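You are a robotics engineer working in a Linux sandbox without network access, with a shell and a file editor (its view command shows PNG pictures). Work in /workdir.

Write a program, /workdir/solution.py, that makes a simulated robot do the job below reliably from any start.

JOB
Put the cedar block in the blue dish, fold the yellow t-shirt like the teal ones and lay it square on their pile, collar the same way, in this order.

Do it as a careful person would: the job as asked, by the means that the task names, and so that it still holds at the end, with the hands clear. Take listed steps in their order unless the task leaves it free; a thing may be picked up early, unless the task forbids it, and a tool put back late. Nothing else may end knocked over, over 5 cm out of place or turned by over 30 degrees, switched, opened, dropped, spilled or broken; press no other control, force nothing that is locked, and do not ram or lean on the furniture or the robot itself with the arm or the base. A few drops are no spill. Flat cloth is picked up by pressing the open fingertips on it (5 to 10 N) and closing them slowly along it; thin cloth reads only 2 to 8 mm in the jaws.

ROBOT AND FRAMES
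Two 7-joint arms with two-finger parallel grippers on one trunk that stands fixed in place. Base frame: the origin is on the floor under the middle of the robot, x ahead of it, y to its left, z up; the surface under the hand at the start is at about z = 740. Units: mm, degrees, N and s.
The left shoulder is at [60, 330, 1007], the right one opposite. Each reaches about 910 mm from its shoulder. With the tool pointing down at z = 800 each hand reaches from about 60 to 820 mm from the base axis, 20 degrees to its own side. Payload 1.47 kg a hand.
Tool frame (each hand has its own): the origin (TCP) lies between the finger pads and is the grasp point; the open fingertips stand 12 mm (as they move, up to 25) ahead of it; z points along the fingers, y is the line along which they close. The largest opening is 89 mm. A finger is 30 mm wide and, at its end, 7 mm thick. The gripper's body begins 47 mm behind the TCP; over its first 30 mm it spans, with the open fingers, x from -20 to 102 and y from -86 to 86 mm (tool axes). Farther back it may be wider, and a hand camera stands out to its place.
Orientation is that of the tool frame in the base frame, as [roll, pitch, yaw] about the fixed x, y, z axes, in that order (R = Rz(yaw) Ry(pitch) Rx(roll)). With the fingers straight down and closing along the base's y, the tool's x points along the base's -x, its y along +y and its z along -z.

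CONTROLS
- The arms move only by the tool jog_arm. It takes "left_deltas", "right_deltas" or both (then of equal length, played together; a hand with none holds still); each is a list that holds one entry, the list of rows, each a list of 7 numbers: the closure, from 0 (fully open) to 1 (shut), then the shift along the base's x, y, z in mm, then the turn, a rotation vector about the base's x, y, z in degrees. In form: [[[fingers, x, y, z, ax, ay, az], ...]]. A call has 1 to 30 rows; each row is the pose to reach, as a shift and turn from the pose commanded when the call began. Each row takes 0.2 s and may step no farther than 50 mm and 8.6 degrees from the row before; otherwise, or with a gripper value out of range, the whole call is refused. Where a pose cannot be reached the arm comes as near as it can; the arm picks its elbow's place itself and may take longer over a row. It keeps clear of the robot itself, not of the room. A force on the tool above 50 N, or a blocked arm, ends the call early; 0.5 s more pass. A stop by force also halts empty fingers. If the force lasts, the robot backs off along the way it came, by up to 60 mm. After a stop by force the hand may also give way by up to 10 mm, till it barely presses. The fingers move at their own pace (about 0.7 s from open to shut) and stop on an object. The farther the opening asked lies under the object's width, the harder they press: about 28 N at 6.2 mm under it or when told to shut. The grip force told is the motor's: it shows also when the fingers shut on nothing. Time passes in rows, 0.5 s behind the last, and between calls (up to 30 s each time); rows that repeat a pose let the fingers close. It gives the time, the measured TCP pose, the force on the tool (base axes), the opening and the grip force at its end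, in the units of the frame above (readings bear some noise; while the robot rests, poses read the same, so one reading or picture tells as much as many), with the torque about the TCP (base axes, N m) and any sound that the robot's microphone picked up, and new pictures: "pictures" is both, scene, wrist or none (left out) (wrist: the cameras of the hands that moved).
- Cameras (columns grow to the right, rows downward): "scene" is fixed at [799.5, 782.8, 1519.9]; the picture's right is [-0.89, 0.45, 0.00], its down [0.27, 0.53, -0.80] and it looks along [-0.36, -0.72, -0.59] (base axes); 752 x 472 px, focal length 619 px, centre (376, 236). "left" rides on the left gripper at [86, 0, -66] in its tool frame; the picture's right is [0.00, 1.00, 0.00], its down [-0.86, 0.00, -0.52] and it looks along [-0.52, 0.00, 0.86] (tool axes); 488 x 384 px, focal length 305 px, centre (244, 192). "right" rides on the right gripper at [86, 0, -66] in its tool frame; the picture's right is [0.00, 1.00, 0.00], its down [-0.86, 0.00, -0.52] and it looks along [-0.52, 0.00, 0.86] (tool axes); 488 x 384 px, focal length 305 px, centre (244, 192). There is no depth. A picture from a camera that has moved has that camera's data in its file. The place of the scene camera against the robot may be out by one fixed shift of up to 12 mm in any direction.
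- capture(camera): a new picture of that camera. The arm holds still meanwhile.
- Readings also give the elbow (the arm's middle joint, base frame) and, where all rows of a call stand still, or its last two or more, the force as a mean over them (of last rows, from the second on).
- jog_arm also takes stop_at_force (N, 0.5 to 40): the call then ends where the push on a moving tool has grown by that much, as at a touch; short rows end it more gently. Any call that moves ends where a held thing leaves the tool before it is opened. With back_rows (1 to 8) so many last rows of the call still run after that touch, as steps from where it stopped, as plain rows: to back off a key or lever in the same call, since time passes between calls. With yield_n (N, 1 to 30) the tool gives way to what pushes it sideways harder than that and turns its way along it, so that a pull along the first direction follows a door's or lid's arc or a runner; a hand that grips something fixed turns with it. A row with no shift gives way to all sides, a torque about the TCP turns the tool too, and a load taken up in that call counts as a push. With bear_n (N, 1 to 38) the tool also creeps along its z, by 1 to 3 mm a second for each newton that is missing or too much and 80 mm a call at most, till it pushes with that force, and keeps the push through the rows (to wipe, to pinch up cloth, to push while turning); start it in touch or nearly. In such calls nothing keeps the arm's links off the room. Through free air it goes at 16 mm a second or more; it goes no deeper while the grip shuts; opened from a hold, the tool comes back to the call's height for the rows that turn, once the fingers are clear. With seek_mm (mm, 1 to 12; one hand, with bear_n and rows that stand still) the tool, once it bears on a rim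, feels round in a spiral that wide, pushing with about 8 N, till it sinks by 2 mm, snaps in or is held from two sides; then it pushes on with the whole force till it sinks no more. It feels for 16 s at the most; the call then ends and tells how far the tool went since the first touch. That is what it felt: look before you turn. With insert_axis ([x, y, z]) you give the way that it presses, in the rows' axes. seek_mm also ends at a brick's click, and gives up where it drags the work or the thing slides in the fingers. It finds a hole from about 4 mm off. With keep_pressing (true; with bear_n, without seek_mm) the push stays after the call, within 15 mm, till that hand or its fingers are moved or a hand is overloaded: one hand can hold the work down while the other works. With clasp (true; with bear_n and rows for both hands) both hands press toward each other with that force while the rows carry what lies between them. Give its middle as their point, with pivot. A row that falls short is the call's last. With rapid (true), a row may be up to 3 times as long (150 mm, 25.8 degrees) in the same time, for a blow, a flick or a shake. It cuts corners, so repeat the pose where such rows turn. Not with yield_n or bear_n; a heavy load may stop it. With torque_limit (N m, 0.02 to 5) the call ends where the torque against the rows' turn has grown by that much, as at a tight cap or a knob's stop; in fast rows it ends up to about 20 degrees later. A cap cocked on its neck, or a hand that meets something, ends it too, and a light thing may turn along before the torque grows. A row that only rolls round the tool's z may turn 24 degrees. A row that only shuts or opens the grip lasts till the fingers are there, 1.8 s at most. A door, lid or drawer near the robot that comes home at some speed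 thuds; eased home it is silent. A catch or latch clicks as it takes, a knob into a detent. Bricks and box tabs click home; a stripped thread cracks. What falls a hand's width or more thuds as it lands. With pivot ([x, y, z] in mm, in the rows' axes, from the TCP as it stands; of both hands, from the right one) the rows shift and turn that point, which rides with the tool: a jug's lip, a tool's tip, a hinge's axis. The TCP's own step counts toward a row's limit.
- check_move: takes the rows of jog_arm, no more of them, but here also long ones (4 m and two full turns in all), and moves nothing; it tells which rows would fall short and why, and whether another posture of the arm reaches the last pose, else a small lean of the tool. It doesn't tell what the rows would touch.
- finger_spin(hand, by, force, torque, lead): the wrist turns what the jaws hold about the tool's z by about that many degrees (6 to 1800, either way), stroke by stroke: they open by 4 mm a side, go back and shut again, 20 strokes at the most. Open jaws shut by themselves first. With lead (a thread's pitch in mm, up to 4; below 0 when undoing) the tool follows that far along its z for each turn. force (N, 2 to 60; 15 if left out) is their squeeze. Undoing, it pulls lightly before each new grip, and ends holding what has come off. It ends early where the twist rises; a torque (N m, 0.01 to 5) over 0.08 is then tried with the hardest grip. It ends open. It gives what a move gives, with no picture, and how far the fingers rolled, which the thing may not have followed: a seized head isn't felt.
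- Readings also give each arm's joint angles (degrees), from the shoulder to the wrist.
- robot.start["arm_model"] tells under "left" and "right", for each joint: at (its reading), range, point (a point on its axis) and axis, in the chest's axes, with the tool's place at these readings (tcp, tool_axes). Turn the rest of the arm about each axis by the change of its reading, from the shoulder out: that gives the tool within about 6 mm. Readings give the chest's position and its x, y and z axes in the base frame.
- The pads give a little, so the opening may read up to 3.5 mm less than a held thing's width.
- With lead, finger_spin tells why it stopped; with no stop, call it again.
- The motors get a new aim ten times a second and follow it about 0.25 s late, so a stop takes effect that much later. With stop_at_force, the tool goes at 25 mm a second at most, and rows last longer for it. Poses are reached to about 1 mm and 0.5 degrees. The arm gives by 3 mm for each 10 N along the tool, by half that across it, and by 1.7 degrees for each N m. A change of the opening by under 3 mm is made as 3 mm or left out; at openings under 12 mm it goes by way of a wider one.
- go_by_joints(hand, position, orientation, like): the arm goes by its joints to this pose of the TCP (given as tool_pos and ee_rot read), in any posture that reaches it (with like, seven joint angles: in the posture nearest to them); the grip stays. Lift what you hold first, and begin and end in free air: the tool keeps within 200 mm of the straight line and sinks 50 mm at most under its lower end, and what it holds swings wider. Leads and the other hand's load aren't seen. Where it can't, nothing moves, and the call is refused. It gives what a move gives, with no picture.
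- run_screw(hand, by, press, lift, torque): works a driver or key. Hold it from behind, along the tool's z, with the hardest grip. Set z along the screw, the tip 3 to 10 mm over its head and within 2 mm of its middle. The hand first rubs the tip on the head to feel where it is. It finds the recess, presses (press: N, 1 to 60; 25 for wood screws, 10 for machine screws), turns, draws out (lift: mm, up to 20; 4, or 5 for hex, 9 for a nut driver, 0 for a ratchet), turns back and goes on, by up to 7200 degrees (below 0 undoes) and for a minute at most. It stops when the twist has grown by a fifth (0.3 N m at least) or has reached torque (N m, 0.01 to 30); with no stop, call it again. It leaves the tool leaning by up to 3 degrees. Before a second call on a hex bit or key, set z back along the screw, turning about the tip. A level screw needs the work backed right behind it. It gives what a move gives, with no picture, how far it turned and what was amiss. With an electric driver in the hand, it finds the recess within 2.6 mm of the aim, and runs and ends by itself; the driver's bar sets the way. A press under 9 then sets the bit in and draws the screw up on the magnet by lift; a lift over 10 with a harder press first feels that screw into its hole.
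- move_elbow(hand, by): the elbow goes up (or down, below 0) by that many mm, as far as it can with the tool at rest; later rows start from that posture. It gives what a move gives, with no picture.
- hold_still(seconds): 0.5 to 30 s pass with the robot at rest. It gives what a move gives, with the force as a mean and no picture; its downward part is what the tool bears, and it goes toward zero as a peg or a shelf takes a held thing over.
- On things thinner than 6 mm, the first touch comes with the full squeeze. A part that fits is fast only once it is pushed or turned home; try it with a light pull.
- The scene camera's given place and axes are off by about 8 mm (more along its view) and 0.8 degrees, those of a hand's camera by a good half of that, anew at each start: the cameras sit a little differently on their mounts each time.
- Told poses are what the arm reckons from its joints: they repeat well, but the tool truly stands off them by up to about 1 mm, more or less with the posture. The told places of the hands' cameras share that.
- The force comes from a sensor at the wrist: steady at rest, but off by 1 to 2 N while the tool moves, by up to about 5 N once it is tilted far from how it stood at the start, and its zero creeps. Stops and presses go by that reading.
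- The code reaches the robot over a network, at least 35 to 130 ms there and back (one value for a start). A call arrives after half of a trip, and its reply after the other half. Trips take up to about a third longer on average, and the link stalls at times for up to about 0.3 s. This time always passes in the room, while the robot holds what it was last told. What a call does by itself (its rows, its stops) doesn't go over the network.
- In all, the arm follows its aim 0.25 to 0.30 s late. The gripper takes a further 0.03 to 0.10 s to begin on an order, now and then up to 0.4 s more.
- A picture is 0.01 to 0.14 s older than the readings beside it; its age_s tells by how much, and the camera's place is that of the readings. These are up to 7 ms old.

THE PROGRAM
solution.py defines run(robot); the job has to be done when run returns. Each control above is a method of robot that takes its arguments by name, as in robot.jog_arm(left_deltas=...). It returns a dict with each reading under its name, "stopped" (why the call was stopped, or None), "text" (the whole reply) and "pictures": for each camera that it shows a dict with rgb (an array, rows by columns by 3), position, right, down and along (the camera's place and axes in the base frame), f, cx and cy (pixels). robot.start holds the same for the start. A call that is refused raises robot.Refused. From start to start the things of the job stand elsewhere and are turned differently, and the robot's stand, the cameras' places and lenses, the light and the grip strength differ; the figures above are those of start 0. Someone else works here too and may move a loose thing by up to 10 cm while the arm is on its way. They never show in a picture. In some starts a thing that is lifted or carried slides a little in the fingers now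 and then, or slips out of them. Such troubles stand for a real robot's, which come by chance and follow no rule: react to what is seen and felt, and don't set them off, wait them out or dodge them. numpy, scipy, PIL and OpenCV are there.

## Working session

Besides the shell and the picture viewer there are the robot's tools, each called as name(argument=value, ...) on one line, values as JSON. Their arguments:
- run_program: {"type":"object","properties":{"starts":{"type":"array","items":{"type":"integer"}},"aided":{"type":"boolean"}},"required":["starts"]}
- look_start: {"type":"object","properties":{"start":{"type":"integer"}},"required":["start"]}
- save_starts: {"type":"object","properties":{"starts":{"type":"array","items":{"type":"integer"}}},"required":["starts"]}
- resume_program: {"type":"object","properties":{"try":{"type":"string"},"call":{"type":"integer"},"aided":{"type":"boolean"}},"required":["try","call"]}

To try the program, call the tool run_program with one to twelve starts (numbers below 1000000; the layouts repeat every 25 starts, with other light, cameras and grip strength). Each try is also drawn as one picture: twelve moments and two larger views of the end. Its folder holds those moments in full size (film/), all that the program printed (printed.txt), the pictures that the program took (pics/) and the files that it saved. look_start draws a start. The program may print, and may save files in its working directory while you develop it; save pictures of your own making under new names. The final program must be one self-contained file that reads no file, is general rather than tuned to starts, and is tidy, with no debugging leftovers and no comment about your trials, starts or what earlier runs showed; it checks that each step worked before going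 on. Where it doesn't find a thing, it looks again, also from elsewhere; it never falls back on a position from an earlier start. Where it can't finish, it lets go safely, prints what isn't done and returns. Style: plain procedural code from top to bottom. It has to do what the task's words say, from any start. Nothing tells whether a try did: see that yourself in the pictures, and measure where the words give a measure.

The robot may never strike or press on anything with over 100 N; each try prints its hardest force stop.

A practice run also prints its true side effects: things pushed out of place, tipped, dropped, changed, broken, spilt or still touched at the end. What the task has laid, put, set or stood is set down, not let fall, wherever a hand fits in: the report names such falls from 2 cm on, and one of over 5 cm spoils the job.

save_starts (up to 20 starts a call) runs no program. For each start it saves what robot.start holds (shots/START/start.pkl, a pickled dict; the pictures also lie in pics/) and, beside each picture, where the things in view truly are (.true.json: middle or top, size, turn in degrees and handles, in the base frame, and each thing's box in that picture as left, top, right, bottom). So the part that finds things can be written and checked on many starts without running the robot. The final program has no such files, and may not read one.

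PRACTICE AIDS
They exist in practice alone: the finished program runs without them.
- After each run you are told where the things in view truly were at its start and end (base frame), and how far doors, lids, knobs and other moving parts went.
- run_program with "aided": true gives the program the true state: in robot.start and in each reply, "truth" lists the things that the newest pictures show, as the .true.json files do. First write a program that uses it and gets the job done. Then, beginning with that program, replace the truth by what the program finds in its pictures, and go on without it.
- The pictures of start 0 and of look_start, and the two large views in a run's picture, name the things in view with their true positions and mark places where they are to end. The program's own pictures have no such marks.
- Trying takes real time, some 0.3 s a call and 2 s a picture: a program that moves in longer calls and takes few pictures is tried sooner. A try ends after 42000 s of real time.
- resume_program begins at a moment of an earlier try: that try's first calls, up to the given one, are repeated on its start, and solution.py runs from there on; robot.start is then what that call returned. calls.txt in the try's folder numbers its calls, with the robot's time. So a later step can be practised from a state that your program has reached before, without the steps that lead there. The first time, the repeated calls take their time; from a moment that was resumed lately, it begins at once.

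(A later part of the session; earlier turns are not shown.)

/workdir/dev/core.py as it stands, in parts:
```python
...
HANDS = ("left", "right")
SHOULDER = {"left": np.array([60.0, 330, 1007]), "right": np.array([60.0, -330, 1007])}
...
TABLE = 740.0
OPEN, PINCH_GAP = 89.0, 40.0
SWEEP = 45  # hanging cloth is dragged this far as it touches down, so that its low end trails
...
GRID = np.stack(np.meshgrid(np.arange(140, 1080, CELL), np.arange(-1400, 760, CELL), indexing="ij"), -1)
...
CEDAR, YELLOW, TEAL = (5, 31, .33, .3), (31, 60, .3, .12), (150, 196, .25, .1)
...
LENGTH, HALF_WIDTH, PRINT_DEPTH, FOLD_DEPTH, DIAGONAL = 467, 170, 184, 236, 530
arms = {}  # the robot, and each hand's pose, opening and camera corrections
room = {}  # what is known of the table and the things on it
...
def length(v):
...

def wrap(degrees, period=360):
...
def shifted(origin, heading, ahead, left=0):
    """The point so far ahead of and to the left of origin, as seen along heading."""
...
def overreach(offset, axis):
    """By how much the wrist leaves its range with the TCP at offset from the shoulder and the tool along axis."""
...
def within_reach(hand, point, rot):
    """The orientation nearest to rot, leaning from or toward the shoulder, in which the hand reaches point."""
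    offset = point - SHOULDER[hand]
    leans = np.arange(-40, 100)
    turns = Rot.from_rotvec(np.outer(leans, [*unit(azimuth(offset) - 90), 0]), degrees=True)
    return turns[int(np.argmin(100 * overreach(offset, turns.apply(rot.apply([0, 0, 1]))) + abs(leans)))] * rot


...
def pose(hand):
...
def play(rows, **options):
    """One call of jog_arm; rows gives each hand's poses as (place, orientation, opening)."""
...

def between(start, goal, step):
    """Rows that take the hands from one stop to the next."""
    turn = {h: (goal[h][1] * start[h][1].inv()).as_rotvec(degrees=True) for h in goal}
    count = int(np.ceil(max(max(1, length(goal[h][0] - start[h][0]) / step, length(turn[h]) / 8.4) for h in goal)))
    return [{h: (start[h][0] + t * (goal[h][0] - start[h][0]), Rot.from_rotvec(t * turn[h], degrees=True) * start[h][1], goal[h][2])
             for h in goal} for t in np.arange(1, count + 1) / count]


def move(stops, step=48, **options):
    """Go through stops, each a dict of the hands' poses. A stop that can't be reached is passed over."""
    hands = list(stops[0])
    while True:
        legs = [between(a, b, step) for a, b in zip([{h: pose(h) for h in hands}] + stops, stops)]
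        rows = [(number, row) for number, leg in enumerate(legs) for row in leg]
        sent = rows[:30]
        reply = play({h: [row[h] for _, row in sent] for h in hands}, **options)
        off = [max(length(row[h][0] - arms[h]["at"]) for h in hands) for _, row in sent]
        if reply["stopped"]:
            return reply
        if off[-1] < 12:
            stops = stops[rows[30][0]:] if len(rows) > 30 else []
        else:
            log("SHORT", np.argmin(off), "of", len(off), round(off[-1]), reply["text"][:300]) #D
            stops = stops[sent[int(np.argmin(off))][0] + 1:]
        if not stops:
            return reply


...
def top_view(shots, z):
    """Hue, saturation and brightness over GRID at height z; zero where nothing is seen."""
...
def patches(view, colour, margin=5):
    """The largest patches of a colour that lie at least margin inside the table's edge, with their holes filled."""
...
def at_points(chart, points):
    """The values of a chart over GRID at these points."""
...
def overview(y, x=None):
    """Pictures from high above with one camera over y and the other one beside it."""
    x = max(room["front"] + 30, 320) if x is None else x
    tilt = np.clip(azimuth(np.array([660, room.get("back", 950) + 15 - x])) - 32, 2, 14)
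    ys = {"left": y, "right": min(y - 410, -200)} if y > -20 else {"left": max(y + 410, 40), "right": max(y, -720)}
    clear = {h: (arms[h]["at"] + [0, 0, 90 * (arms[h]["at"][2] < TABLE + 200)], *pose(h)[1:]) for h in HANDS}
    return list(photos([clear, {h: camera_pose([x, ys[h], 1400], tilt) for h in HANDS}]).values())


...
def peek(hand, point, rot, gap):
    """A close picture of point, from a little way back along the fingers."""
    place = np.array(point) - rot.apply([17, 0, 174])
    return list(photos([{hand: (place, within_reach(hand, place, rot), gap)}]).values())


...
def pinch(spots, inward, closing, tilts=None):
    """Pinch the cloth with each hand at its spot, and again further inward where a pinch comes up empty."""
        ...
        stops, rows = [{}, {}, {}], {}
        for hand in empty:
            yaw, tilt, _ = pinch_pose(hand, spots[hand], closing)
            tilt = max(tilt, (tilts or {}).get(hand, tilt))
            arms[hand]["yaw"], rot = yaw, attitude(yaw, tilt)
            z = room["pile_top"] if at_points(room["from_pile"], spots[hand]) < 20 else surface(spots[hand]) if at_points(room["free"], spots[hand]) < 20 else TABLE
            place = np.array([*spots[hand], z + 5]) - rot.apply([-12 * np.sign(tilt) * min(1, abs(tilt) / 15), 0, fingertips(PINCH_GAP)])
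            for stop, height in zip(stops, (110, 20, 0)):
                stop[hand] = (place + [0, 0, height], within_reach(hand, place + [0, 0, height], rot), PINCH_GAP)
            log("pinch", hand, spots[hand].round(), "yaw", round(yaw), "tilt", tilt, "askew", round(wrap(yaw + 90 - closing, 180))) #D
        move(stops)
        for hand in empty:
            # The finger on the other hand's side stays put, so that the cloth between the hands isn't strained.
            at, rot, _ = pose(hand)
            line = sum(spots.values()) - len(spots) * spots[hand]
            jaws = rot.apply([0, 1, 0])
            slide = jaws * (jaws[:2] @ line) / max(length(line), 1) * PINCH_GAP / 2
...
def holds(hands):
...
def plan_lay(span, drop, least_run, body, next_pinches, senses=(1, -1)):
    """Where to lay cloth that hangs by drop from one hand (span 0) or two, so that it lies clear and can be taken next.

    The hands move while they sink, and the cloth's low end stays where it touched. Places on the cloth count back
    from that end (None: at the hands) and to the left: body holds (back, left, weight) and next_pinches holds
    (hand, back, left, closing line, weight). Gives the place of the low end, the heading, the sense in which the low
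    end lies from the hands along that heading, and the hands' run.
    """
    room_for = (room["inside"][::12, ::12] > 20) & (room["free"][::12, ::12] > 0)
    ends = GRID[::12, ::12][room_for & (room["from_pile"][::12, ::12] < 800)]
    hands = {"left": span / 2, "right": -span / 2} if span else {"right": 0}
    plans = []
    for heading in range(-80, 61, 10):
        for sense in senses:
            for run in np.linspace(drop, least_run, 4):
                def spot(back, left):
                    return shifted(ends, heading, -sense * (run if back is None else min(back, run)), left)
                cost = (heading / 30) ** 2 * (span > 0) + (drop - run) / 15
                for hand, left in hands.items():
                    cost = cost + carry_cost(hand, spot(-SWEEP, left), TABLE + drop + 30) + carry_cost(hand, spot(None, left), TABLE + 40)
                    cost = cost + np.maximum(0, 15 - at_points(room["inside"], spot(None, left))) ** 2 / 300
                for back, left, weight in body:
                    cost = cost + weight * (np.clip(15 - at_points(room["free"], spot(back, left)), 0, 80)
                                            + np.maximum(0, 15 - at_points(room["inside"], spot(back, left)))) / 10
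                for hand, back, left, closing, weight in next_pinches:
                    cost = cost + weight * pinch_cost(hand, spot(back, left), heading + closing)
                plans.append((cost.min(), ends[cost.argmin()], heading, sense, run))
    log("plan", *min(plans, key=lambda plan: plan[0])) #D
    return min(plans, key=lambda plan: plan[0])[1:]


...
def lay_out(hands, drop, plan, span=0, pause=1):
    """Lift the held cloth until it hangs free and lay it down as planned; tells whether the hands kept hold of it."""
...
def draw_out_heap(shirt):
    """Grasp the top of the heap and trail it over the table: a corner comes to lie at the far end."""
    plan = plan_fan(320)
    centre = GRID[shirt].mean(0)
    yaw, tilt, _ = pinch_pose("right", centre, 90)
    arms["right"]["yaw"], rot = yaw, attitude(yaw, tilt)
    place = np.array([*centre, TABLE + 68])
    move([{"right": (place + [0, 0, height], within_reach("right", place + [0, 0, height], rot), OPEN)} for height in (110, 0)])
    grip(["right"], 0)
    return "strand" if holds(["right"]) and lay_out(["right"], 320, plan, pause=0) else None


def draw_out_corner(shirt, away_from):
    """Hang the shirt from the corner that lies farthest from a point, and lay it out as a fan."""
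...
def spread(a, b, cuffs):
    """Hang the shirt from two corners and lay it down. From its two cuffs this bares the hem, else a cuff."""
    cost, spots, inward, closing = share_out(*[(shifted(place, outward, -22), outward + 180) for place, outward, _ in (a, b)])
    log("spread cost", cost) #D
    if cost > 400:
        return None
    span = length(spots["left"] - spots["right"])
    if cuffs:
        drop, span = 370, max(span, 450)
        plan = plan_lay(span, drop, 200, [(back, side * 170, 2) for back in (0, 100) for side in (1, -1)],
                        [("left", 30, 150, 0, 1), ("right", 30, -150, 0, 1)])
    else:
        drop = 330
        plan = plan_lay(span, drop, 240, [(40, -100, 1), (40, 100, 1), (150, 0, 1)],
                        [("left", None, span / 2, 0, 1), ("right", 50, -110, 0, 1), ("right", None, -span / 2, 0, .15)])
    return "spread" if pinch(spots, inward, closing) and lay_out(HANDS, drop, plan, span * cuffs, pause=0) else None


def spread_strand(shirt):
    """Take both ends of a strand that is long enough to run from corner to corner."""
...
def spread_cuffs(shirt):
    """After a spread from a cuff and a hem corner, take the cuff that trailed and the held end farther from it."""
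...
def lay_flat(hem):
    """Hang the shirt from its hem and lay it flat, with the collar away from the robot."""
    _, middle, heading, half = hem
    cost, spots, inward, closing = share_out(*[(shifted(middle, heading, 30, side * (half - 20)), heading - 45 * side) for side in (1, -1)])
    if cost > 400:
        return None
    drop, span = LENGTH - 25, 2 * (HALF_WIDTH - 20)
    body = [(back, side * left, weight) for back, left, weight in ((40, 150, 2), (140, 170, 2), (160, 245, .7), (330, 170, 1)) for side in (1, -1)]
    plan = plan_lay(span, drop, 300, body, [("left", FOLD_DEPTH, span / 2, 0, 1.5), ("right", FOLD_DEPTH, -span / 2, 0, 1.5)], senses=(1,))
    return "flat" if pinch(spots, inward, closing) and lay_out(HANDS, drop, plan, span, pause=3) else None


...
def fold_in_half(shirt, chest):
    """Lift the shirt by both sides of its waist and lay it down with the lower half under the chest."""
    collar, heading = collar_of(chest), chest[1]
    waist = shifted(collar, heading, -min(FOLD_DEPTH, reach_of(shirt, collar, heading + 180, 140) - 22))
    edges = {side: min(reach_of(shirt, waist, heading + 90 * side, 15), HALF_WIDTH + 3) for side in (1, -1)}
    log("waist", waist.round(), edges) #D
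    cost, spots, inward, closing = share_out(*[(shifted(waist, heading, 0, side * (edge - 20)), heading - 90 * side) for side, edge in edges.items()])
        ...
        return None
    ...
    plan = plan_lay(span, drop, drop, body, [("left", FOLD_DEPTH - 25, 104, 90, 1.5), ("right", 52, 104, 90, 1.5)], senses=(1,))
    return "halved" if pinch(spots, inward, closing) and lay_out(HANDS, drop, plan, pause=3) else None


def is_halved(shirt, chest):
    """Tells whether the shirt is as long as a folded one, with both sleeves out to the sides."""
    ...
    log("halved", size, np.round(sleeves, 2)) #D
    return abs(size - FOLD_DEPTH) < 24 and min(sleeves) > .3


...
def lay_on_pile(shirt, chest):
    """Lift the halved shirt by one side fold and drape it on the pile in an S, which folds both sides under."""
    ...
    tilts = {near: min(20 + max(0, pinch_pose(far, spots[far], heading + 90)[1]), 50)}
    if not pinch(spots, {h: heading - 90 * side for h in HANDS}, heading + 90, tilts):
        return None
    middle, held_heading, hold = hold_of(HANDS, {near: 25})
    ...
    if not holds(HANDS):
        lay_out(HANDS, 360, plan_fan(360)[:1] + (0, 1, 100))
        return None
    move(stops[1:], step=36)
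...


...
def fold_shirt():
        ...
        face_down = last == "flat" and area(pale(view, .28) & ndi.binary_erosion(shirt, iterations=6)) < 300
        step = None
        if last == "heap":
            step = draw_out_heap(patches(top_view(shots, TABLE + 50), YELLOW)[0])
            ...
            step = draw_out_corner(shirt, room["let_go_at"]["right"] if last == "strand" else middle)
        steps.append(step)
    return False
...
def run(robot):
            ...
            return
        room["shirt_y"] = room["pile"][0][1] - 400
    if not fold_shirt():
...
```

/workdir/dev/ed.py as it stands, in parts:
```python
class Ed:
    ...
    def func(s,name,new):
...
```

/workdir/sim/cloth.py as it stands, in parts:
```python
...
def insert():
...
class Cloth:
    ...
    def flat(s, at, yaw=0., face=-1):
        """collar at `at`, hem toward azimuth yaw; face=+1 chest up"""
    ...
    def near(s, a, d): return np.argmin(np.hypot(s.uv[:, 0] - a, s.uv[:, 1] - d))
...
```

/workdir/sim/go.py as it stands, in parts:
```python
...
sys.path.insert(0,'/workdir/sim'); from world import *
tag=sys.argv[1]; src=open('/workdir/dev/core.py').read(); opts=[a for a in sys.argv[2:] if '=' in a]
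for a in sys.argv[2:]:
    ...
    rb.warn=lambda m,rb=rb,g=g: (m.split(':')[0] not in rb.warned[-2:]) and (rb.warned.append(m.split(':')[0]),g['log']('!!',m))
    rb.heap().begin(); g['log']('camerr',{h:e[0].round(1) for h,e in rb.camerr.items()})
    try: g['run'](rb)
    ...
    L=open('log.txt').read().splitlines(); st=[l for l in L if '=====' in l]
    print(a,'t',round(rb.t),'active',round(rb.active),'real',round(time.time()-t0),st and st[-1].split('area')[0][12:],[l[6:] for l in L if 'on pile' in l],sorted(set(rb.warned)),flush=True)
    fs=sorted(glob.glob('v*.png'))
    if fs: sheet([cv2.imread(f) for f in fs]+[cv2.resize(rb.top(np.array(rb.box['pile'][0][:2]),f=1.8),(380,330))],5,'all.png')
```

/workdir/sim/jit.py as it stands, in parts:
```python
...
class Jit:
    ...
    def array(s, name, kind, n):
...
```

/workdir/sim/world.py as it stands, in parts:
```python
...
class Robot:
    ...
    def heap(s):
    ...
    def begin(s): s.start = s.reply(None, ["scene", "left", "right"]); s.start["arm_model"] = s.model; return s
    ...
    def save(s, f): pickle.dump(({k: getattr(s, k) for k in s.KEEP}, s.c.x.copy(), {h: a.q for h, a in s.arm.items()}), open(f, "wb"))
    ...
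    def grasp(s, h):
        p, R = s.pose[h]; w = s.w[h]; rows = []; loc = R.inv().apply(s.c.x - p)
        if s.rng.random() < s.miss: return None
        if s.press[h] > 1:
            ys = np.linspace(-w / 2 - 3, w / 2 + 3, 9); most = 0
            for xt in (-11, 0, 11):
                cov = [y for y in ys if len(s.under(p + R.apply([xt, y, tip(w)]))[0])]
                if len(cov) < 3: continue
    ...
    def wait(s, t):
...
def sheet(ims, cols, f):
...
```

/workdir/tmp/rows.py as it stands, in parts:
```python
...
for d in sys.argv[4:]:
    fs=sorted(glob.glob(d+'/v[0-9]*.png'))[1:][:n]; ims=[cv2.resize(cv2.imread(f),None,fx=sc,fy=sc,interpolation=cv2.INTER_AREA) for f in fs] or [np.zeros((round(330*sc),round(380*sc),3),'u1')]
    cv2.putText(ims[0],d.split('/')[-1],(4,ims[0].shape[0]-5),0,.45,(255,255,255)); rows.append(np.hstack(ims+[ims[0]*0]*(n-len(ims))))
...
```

```bash
cd /workdir; python3 - <<'E'
import sys; sys.path.insert(0,'/workdir/dev'); from ed import Ed
e=Ed()
e('''    offset = point - SHOULDER[hand]
    leans =''','''    offset = point - SHOULDER[hand]
    if overreach(offset, rot.apply([0, 0, 1])) == 0:
        return rot
    leans =''')
e.func('between','''
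def between(start, goal, step):
    """Rows that take the hands from one stop to the next in a straight line, leaning where their reach asks for it."""
    def apart(a, b):
        return max(max(length(a[h][0] - b[h][0]) / step, np.degrees((a[h][1] * b[h][1].inv()).magnitude()) / 8.4) for h in goal)

    def part_way(hand, t):
        (at, rot, _), (to, end_rot, gap) = start[hand], goal[hand]
        place = at + t * (to - at)
        return place, within_reach(hand, place, Rot.from_rotvec(t * (end_rot * rot.inv()).as_rotvec()) * rot), gap
    count = int(np.ceil(max(1, apart(start, goal))))
    rows = [start]
    for t in np.arange(1, count + 1) / count:
        row, last = {h: part_way(h, t) for h in goal}, rows[-1]
        parts = int(np.ceil(max(1, apart(last, row) - .01)))
        rows += [{h: (last[h][0] + s * (row[h][0] - last[h][0]), Rot.from_rotvec(s * (row[h][1] * last[h][1].inv()).as_rotvec()) * last[h][1],
                      row[h][2]) for h in goal} for s in np.arange(1, parts + 1) / parts]
    return rows[1:]
''')
e('''        legs = [between(a, b, step) for a, b in zip([{h: pose(h) for h in hands}] + stops, stops)]
        rows = [(number, row) for number, leg in enumerate(legs) for row in leg]
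        sent = rows[:30]
        reply = play({h: [row[h] for _, row in sent] for h in hands}, **options)
''','''        rows = []
        for number, stop in enumerate(stops):
            rows += [(number, row) for row in between(rows[-1][1] if rows else {h: pose(h) for h in hands}, stop, step)]
        sent = rows[:30]
        reply = play({h: [row[h] for _, row in sent] for h in hands}, **options)
''')
e("(place, within_reach(hand, place, rot), gap)}]).values())","(place, rot, gap)}]).values())")
e("(place + [0, 0, height], within_reach(hand, place + [0, 0, height], rot), PINCH_GAP)","(place + [0, 0, height], rot, PINCH_GAP)")
e('(place + [0, 0, height], within_reach("right", place + [0, 0, height], rot), OPEN)','(place + [0, 0, height], rot, OPEN)')
e('''    clear = {h: (arms[h]["at"] + [0, 0, 90 * (arms[h]["at"][2] < TABLE + 200)], *pose(h)[1:]) for h in HANDS}''','''    clear = {h: (arms[h]["at"] + [0, 0, 60 * (arms[h]["at"][2] < TABLE + 200)], *pose(h)[1:]) for h in HANDS}''')
e('''    ends = GRID[::12, ::12][room_for & (room["from_pile"][::12, ::12] < 800)]''','''    ends = GRID[::12, ::12][room_for]
    ends = ends[abs(ends[:, 1] - room["work_y"]) < 300]''')
e('''                    cost = cost + np.maximum(0, 15 - at_points(room["inside"], spot(None, left))) ** 2 / 300
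''','''                    cost = cost + np.maximum(0, 15 - at_points(room["inside"], spot(None, left))) ** 2 / 300
                    cost = cost + np.maximum(0, 30 - at_points(room["inside"], spot(-SWEEP, left)))
''')
e('''shifted(ends, heading, -sense * (run if back is None else min(back, run)), left)''','''shifted(ends, heading, -sense * (run if back is None else min(back, run) + max(0, back - drop)), left)''')
e('''[(back, side * 170, 2) for back in (0, 100) for side in (1, -1)],''','''[(back, side * 170, 2) for back in (0, 100) for side in (1, -1)] + [(drop + 110, 0, 1)],''')
e('''        room["shirt_y"] = room["pile"][0][1] - 400''','''        room["shirt_y"] = room["work_y"] = room["pile"][0][1] - 380''')
# fall-through of infeasible steps
e('''    return "strand" if holds(["right"]) and lay_out(["right"], 320, plan, pause=0) else None''','''    return "strand" if holds(["right"]) and lay_out(["right"], 320, plan, pause=0) else "lost"''')
e('''        return "strand"
    return None''','''        return "strand"
    return "lost"''')
e('''    return "spread" if pinch(spots, inward, closing) and lay_out(HANDS, drop, plan, span * cuffs, pause=0) else None''','''    if pinch(spots, inward, closing) and lay_out(HANDS, drop, plan, span * cuffs, pause=0):
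        return "cuffs" if cuffs else "diagonal"
    return "lost"''')
e('span, pause=3) else None','span, pause=3) else "lost"')
e('plan, pause=3) else None','plan, pause=3) else "lost"')
e('''heading + 90, tilts):
        return None''','''heading + 90, tilts):
        return "lost"''')
e('''+ (0, 1, 100))
        return None''','''+ (0, 1, 100))
        return "lost"''')
e.s=e.s.replace("if cost > 400","if cost > 250")
e('''    return abs(size - FOLD_DEPTH) < 24 and min(sleeves) > .3''','''    return abs(size - FOLD_DEPTH) < 24''')
i=e.s.index("        step = None\n"); j=e.s.index("        steps.append(step)")
e.s=e.s[:i]+'''        trails = last == "cuffs" and hem[0] and abs(wrap(hem[2] - room["laid_along"] + 180)) < 45
        step = None
        if last == "heap":
            step = draw_out_heap(patches(top_view(shots, TABLE + 50), YELLOW)[0])
        elif flat and last == "halved" and is_halved(shirt, chest):
            step = lay_on_pile(shirt, chest)
        elif flat and steps[-2:] != ["halved"] * 2:
            step = fold_in_half(shirt, chest)
        elif face_down and hem[0] > .8:
            step = draw_out_corner(shirt, middle + [0, 400])
        if not step and hem[0] > (.6 if trails else .85) and steps[-2:] != ["flat"] * 2:
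            step = lay_flat(hem)
        if not step and last in ("diagonal", "cuffs", "flat") and "strand" in steps[-3:]:
            step = spread_cuffs(shirt)
        if not step and last == "strand":
            step = spread_strand(shirt)
        if not step:
            step = draw_out_corner(shirt, room["let_go_at"]["right"] if last == "strand" else middle)
'''+e.s[j:]
e.save()
g=Ed('/workdir/sim/go.py')
g('''    rb.heap().begin(); g['log']''','''    if g.get('START'):
        F=rb.F; py=PILE[k%25][1]; yc=py-(370 if py>-200 else 330); fl=g['START']=='flat'
        rb.c.flat(np.array([F+(490 if fl else 60) if F<370 and py>-200 else F+(330 if fl else 60),yc,744.]),180 if fl else 0,1 if fl else -1); rb.quiet=0; rb.wait(1); rb.block=[np.array([*rb.box['dish'][0][:2],754.]),rb.box['dish'][1]]; rb.begin()
        g['resumed']=lambda s,g=g: (g['room'].update(laid_along=0,let_go_at={}),[g['START']])[1]
    else: rb.heap().begin()
    g['log']''')
g("[l[6:] for l in L if 'on pile' in l],","[l[6:] for l in L if 'on pile' in l],true(rb),")
g("tag=sys.argv[1]","""def true(rb):
    pc,pa=np.array(rb.box['pile'][0][:2]),np.radians(rb.box['pile'][1]); q=(rb.c.x[:,:2]-pc)@np.array([[np.cos(pa),-np.sin(pa)],[np.sin(pa),np.cos(pa)]])
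    return 'TRUE',np.int_([q[:,0].min(),q[:,0].max(),q[:,1].min(),q[:,1].max(),rb.c.x[:,2].min(),rb.c.x[:,2].max()]).tolist(),np.int_(q[rb.c.near(0,12)]).tolist(),np.int_(q[rb.c.near(0,185)]).tolist()
tag=sys.argv[1]""")
g("""    if fs: sheet(""","""    cv2.imwrite('v99.png',cv2.resize(rb.top(np.array(rb.box['pile'][0][:2]),f=1.8),(380,330)))
    if fs: sheet(""")
g.save()
E
cd sim; O="START='flat' MOST_STEPS=3"; (timeout 560 python3 go.py G 0:0 2:1 5:2 6:0 13:1 12:0 17:2 $O > ../tmp/o1 2>&1 &  timeout 560 python3 go.py G 1:0 3:1 8:2 4:0 16:1 21:2 23:0 $O > ../tmp/o2 2>&1; wait); cat ../tmp/o1 ../tmp/o2 | cut -c1-330; grep -h "pile way" ../tmp/G/*/log.txt
```

```text
0:0 t 58 active 20 real 19 3 ['flat', 'halved', 'piled']  ['on pile [-129. -120.   94.  105.] [-87. -78. 155. 163.] [-72.  56.]'] ('TRUE', [-130, 112, -88, 170, 741, 808], [98, 56], [-70, 55]) ['hands close']
2:1 t 57 active 20 real 20 3 ['flat', 'halved', 'piled']  ['on pile [-127. -114.   92.  100.] [-107.  -93.  147.  159.] [-73.  32.]'] ('TRUE', [-126, 104, -109, 162, 741, 819], [87, 32], [-70, 31]) ['hands close']
5:2 t 58 active 21 real 19 3 ['flat', 'halved', 'piled']  ['on pile [-123. -116.  101.  110.] [-93. -83. 148. 157.] [-72.  46.]'] ('TRUE', [-121, 114, -93, 167, 741, 809], [100, 55], [-69, 48]) ['hands close']
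6:0 t 58 active 20 real 19 3 ['flat', 'halved', 'piled']  ['on pile [-129. -117.  101.  113.] [-86. -78. 150. 160.] [-72.  51.]'] ('TRUE', [-126, 111, -84, 170, 741, 812], [96, 57], [-72, 51]) ['hands close']
13:1 t 58 active 21 real 21 3 ['flat', 'halved', 'piled']  ['on pile [-128. -116.   96.  102.] [-93. -79. 144. 153.] [-74.  50.]'] ('TRUE', [-125, 107, -94, 165, 741, 827], [90, 49], [-71, 50]) ['hands close']
The shirt does not lie folded on the pile.
12:0 t 74 active 36 real 27 3 ['flat', 'strand', 'diagonal']  [] ('TRUE', [-342, 26, -359, 35, 566, 798], [-72, -137], [-141, -155]) ['hands close']
17:2 t 58 active 25 real 22 3 ['flat', 'halved', 'piled']  ['on pile [-131. -124.   97.  107.] [-97. -86. 153. 163.] [-79.  48.]'] ('TRUE', [-127, 104, -95, 170, 741, 804], [92, 51], [-76, 50]) ['hands close']
1:0 t 60 active 21 real 21 3 ['flat', 'halved', 'piled']  ['on pile [-121. -114.  103.  111.] [-84. -77. 153. 163.] [-71.  60.]'] ('TRUE', [-118, 114, -87, 171, 741, 809], [102, 61], [-66, 59]) ['hands close']
3:1 t 58 active 27 real 26 3 ['flat', 'halved', 'piled']  ['on pile [-121. -112.   92.  102.] [-88. -76. 135. 144.] [-73.  57.]'] ('TRUE', [-121, 107, -88, 153, 741, 817], [94, 58], [-71, 60]) ['hands close']
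8:2 t 60 active 20 real 19 3 ['flat', 'halved', 'piled']  ['on pile [-129. -120.   97.  109.] [-92. -80. 153. 160.] [-72.  57.]'] ('TRUE', [-133, 110, -94, 170, 741, 806], [97, 54], [-71, 57]) ['hands close']
The shirt does not lie folded on the pile.
4:0 t 75 active 38 real 27 3 ['flat', 'strand', 'diagonal']  [] ('TRUE', [-313, -40, -126, 311, 738, 779], [-134, -111], [-172, 50]) []
The shirt does not lie folded on the pile.
16:1 t 75 active 35 real 30 3 ['flat', 'strand', 'diagonal']  [] ('TRUE', [-355, -9, -223, 82, 741, 812], [-190, -171], [-142, -144]) ['hands close']
21:2 t 58 active 26 real 22 3 ['flat', 'halved', 'piled']  ['on pile [-126. -118.   98.  108.] [-88. -78. 151. 159.] [-74.  54.]'] ('TRUE', [-124, 109, -89, 170, 741, 806], [96, 61], [-72, 55]) ['hands close']
23:0 t 60 active 26 real 23 3 ['flat', 'halved', 'piled']  ['on pile [-128. -120.   98.  106.] [-90. -81. 147. 155.] [-75.  51.]'] ('TRUE', [-125, 107, -90, 167, 741, 807], [95, 52], [-73, 52]) ['hands close']
 37.1 pile way [1, 12, 1247, 30] 1 left far; fold 233.25
 36.9 pile way [17, 1, 24, 1] 1 right far; fold 232.97
 38.7 pile way [156, 4, 2243, 1353] 1 right far; fold 231.0
 38.7 pile way [5, 14, 1938, 1571] 1 left far; fold 232.96
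 37.3 pile way [4, 18, 30, 18] 1 left far; fold 232.24
 39.6 pile way [19, 5, 1945, 1164] 1 right far; fold 232.31
 36.6 pile way [1, 29, 14, 27] 1 left far; fold 231.69
 37.2 pile way [16, 2, 1073, 16] 1 right far; fold 231.66
 36.9 pile way [16, 1, 23, 1] 1 right far; fold 232.18
 36.9 pile way [1, 16, 2, 14] 1 left far; fold 233.12
 38.9 pile way [6, 3, 1253, 26] 1 right far; fold 232.7
```

```bash
cd /workdir; cat > tmp/rows0.py <<'E'
import sys,glob,cv2,numpy as np
out,sc,n,per=sys.argv[1],float(sys.argv[2]),int(sys.argv[3]),int(sys.argv[4]); rows=[]
for d in sys.argv[5:]:
    fs=sorted(glob.glob(d+'/v[0-9]*.png'))[-n:]; ims=[cv2.resize(cv2.imread(f),None,fx=sc,fy=sc,interpolation=cv2.INTER_AREA) for f in fs] or [np.zeros((round(330*sc),round(380*sc),3),'u1')]
    cv2.putText(ims[0],d.split('/')[-1],(4,ims[0].shape[0]-5),0,.45,(255,255,255)); rows.append(np.hstack(ims+[ims[0]*0]*(n-len(ims))))
rows+=[rows[0]*0]*(-len(rows)%per)
cv2.imwrite(out,np.vstack([np.hstack(rows[i:i+per]) for i in range(0,len(rows),per)]))
E
python3 tmp/rows0.py tmp/a.png .62 4 2 tmp/G/{0_0,2_1,5_2,17_2,4_0,16_1}; grep -v "   |" tmp/G/0_0/log.txt | tail -22 | cut -c1-150; grep -B1 -A1 '!!' tmp/G/{0_0,2_1}/log.txt | cut -c1-220
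```

```text
 19.0 pile (array([612.34594727,   7.89216614]), np.float64(14.54933552536437)) (array([612.34594727,   7.89216614]), 14.444034576416016, 250.46131896
 20.2 ===== 1 ['flat'] area 163068.0 [{'own_corners': [[383.0, -533.0, 742.0], [383.0, -193.0, 742.0], [697.0, -110.0, 742.0], [697.0, -616.0, 742.0]]
 20.2 print [ 664. -364.] -1.3 sun 50 -1 band [ 22. 102.] 2140 1256
 20.2 chest [1. 1. 1.]
 20.2 hem (np.float64(0.99), array([ 384., -365.]), np.float64(0.0), np.float64(167.0))
 20.2 waist [ 612. -363.] {1: np.float64(165.16871474852778), -1: np.float64(169.23763460202335)}
 20.2 plan 1.16 [ 620. -296.] 0 1 236.0
 20.2 pinch left [ 615. -218.] yaw -80 tilt 22.0 askew 12
 20.2 pinch right [ 608. -512.] yaw -93 tilt 0.0 askew -2
 37.1 ===== 2 ['flat', 'halved'] area 82904.0 [{'own_corners': [[590.0, -467.0, 742.0], [611.0, -128.0, 742.0], [485.0, -69.0, 742.0], [505.0, -473.0,
 37.1 print [ 428. -286.] 2.2 sun 50 -1 band [ 19. 101.] 1912 1236
 37.1 chest [1. 1. 1.]
 37.1 hem (0, None, 0, 0)
 37.1 halved 233.25 [0.63 0.67]
 37.1 pile way [1, 12, 1247, 30] 1 left far; fold 233.25
 37.1 pinch left [ 556. -177.] yaw 4 tilt 0.0 askew 2
 37.1 pinch right [ 400. -183.] yaw 3 tilt 20 askew 1
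 43.1 !! hands close: 13
 57.8 ===== 3 ['flat', 'halved', 'piled'] area 61508.0 [{'own_corners': [[696.0, 1.0, 783.0], [692.0, 156.0, 742.0], [568.0, 61.0, 783.0], [567.0, 13.
 57.8 print [528.  44.] 14.5 sun 51 1 band [ 21. 100.] 2004 1228
 57.8 on pile [-129. -120.   94.  105.] [-87. -78. 155. 163.] [-72.  56.]
 57.8 end [{'own_corners': [[696.0, 1.0, 783.0], [692.0, 156.0, 742.0], [568.0, 61.0, 783.0], [567.0, 13.0, 783.0]], 'neck': [695.0, 85.0, 786.0]}]
tmp/G/0_0/log.txt- 43.1       | l [556, -176, 766] w8.0 f[-1, 0, 7] q[44, 65, 4, 48, -4, 66, 51] r [405, -183, 769] w8.0 f[1, 0, 6] q[-8, 5, 23, 156, -67, 6, 78] 
tmp/G/0_0/log.txt: 43.1 !! hands close: 13
tmp/G/0_0/log.txt- 47.8       | l [661, 47, 1161] w8.0 f[-1, 0, 0] q[27, 30, -3, 49, 2, 82, 41] r [519, 3, 1160] w8.0 f[1, 0, -1] q[21, 0, 19, 94, -11, 64, 27] 
--
tmp/G/2_1/log.txt- 42.5       | l [581, -73, 766] w8.0 f[-1, 0, 7] q[32, 51, 9, 75, -8, 54, 39] r [431, -71, 769] w8.0 f[1, 0, 6] q[27, 14, 6, 141, -57, 14, 87] 
tmp/G/2_1/log.txt: 42.5 !! hands close: 15
tmp/G/2_1/log.txt- 47.3       | l [606, 252, 1162] w8.0 f[-1, -1, -1] q[12, 22, -6, 56, 2, 102, 38] r [478, 170, 1160] w8.0 f[1, 1, -1] q[45, 18, 10, 70, -12, 68, 22] 
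```

View /workdir/tmp/a.png

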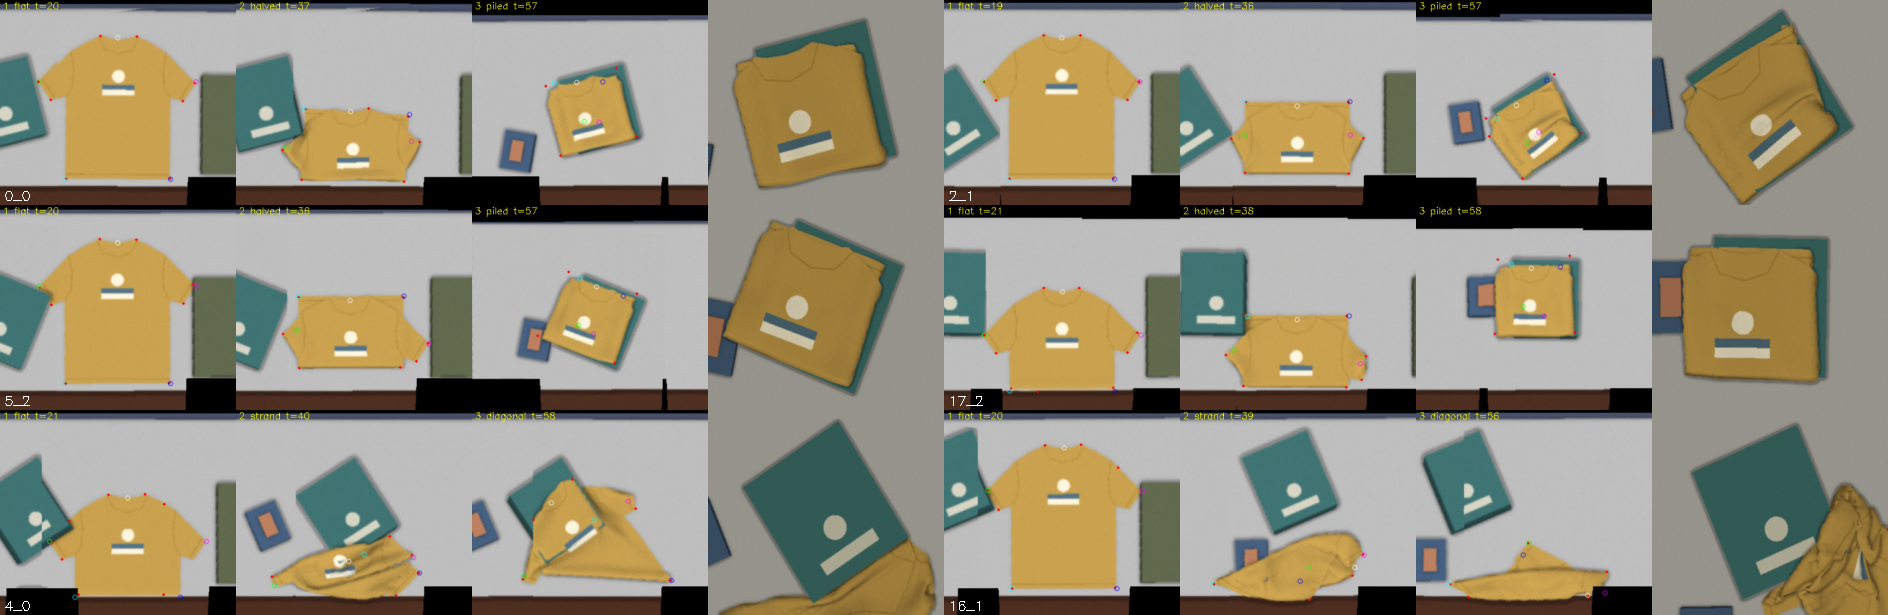

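```bash
cd /workdir; ls; ls dev sim runs; wc -l dev/*.py sim/*.py
```

```text
dev
pics
runs
shots
sim
solution.py
start0
tmp
dev:
build.py
core.py
e1.py
e2.py
e3.py
e4.py
e5.py
ed.py
hooks.py
lib0.py
lib1.py
lib2.py
mock.py
mv.py
see.py

runs:
002_start1
004_start0
005_start0
005_start1
005_start11
005_start12
005_start2
005_start23
005_start3
005_start4
005_start5
005_start6
005_start7
005_start8
006_start0
006_start1
006_start14
006_start15
006_start20
006_start22
007_start10
007_start13
007_start2
007_start20
007_start5
007_start6
008_start0
008_start11
008_start12
008_start13
008_start16
008_start17
008_start18
008_start2
008_start21
008_start23
008_start4
008_start6

sim:
cloth.py
go.py
jit.py
t1.py
t2.py
t3.py
world.py
     4 dev/build.py
   941 dev/core.py
    19 dev/e1.py
    12 dev/e2.py
    39 dev/e3.py
    39 dev/e4.py
    17 dev/e5.py
    10 dev/ed.py
    28 dev/hooks.py
    79 dev/lib0.py
    83 dev/lib1.py
   122 dev/lib2.py
    33 dev/mock.py
    79 dev/mv.py
    38 dev/see.py
   338 sim/cloth.py
    27 sim/go.py
   187 sim/jit.py
    34 sim/t1.py
    19 sim/t2.py
    34 sim/t3.py
   249 sim/world.py
  2431 total
```

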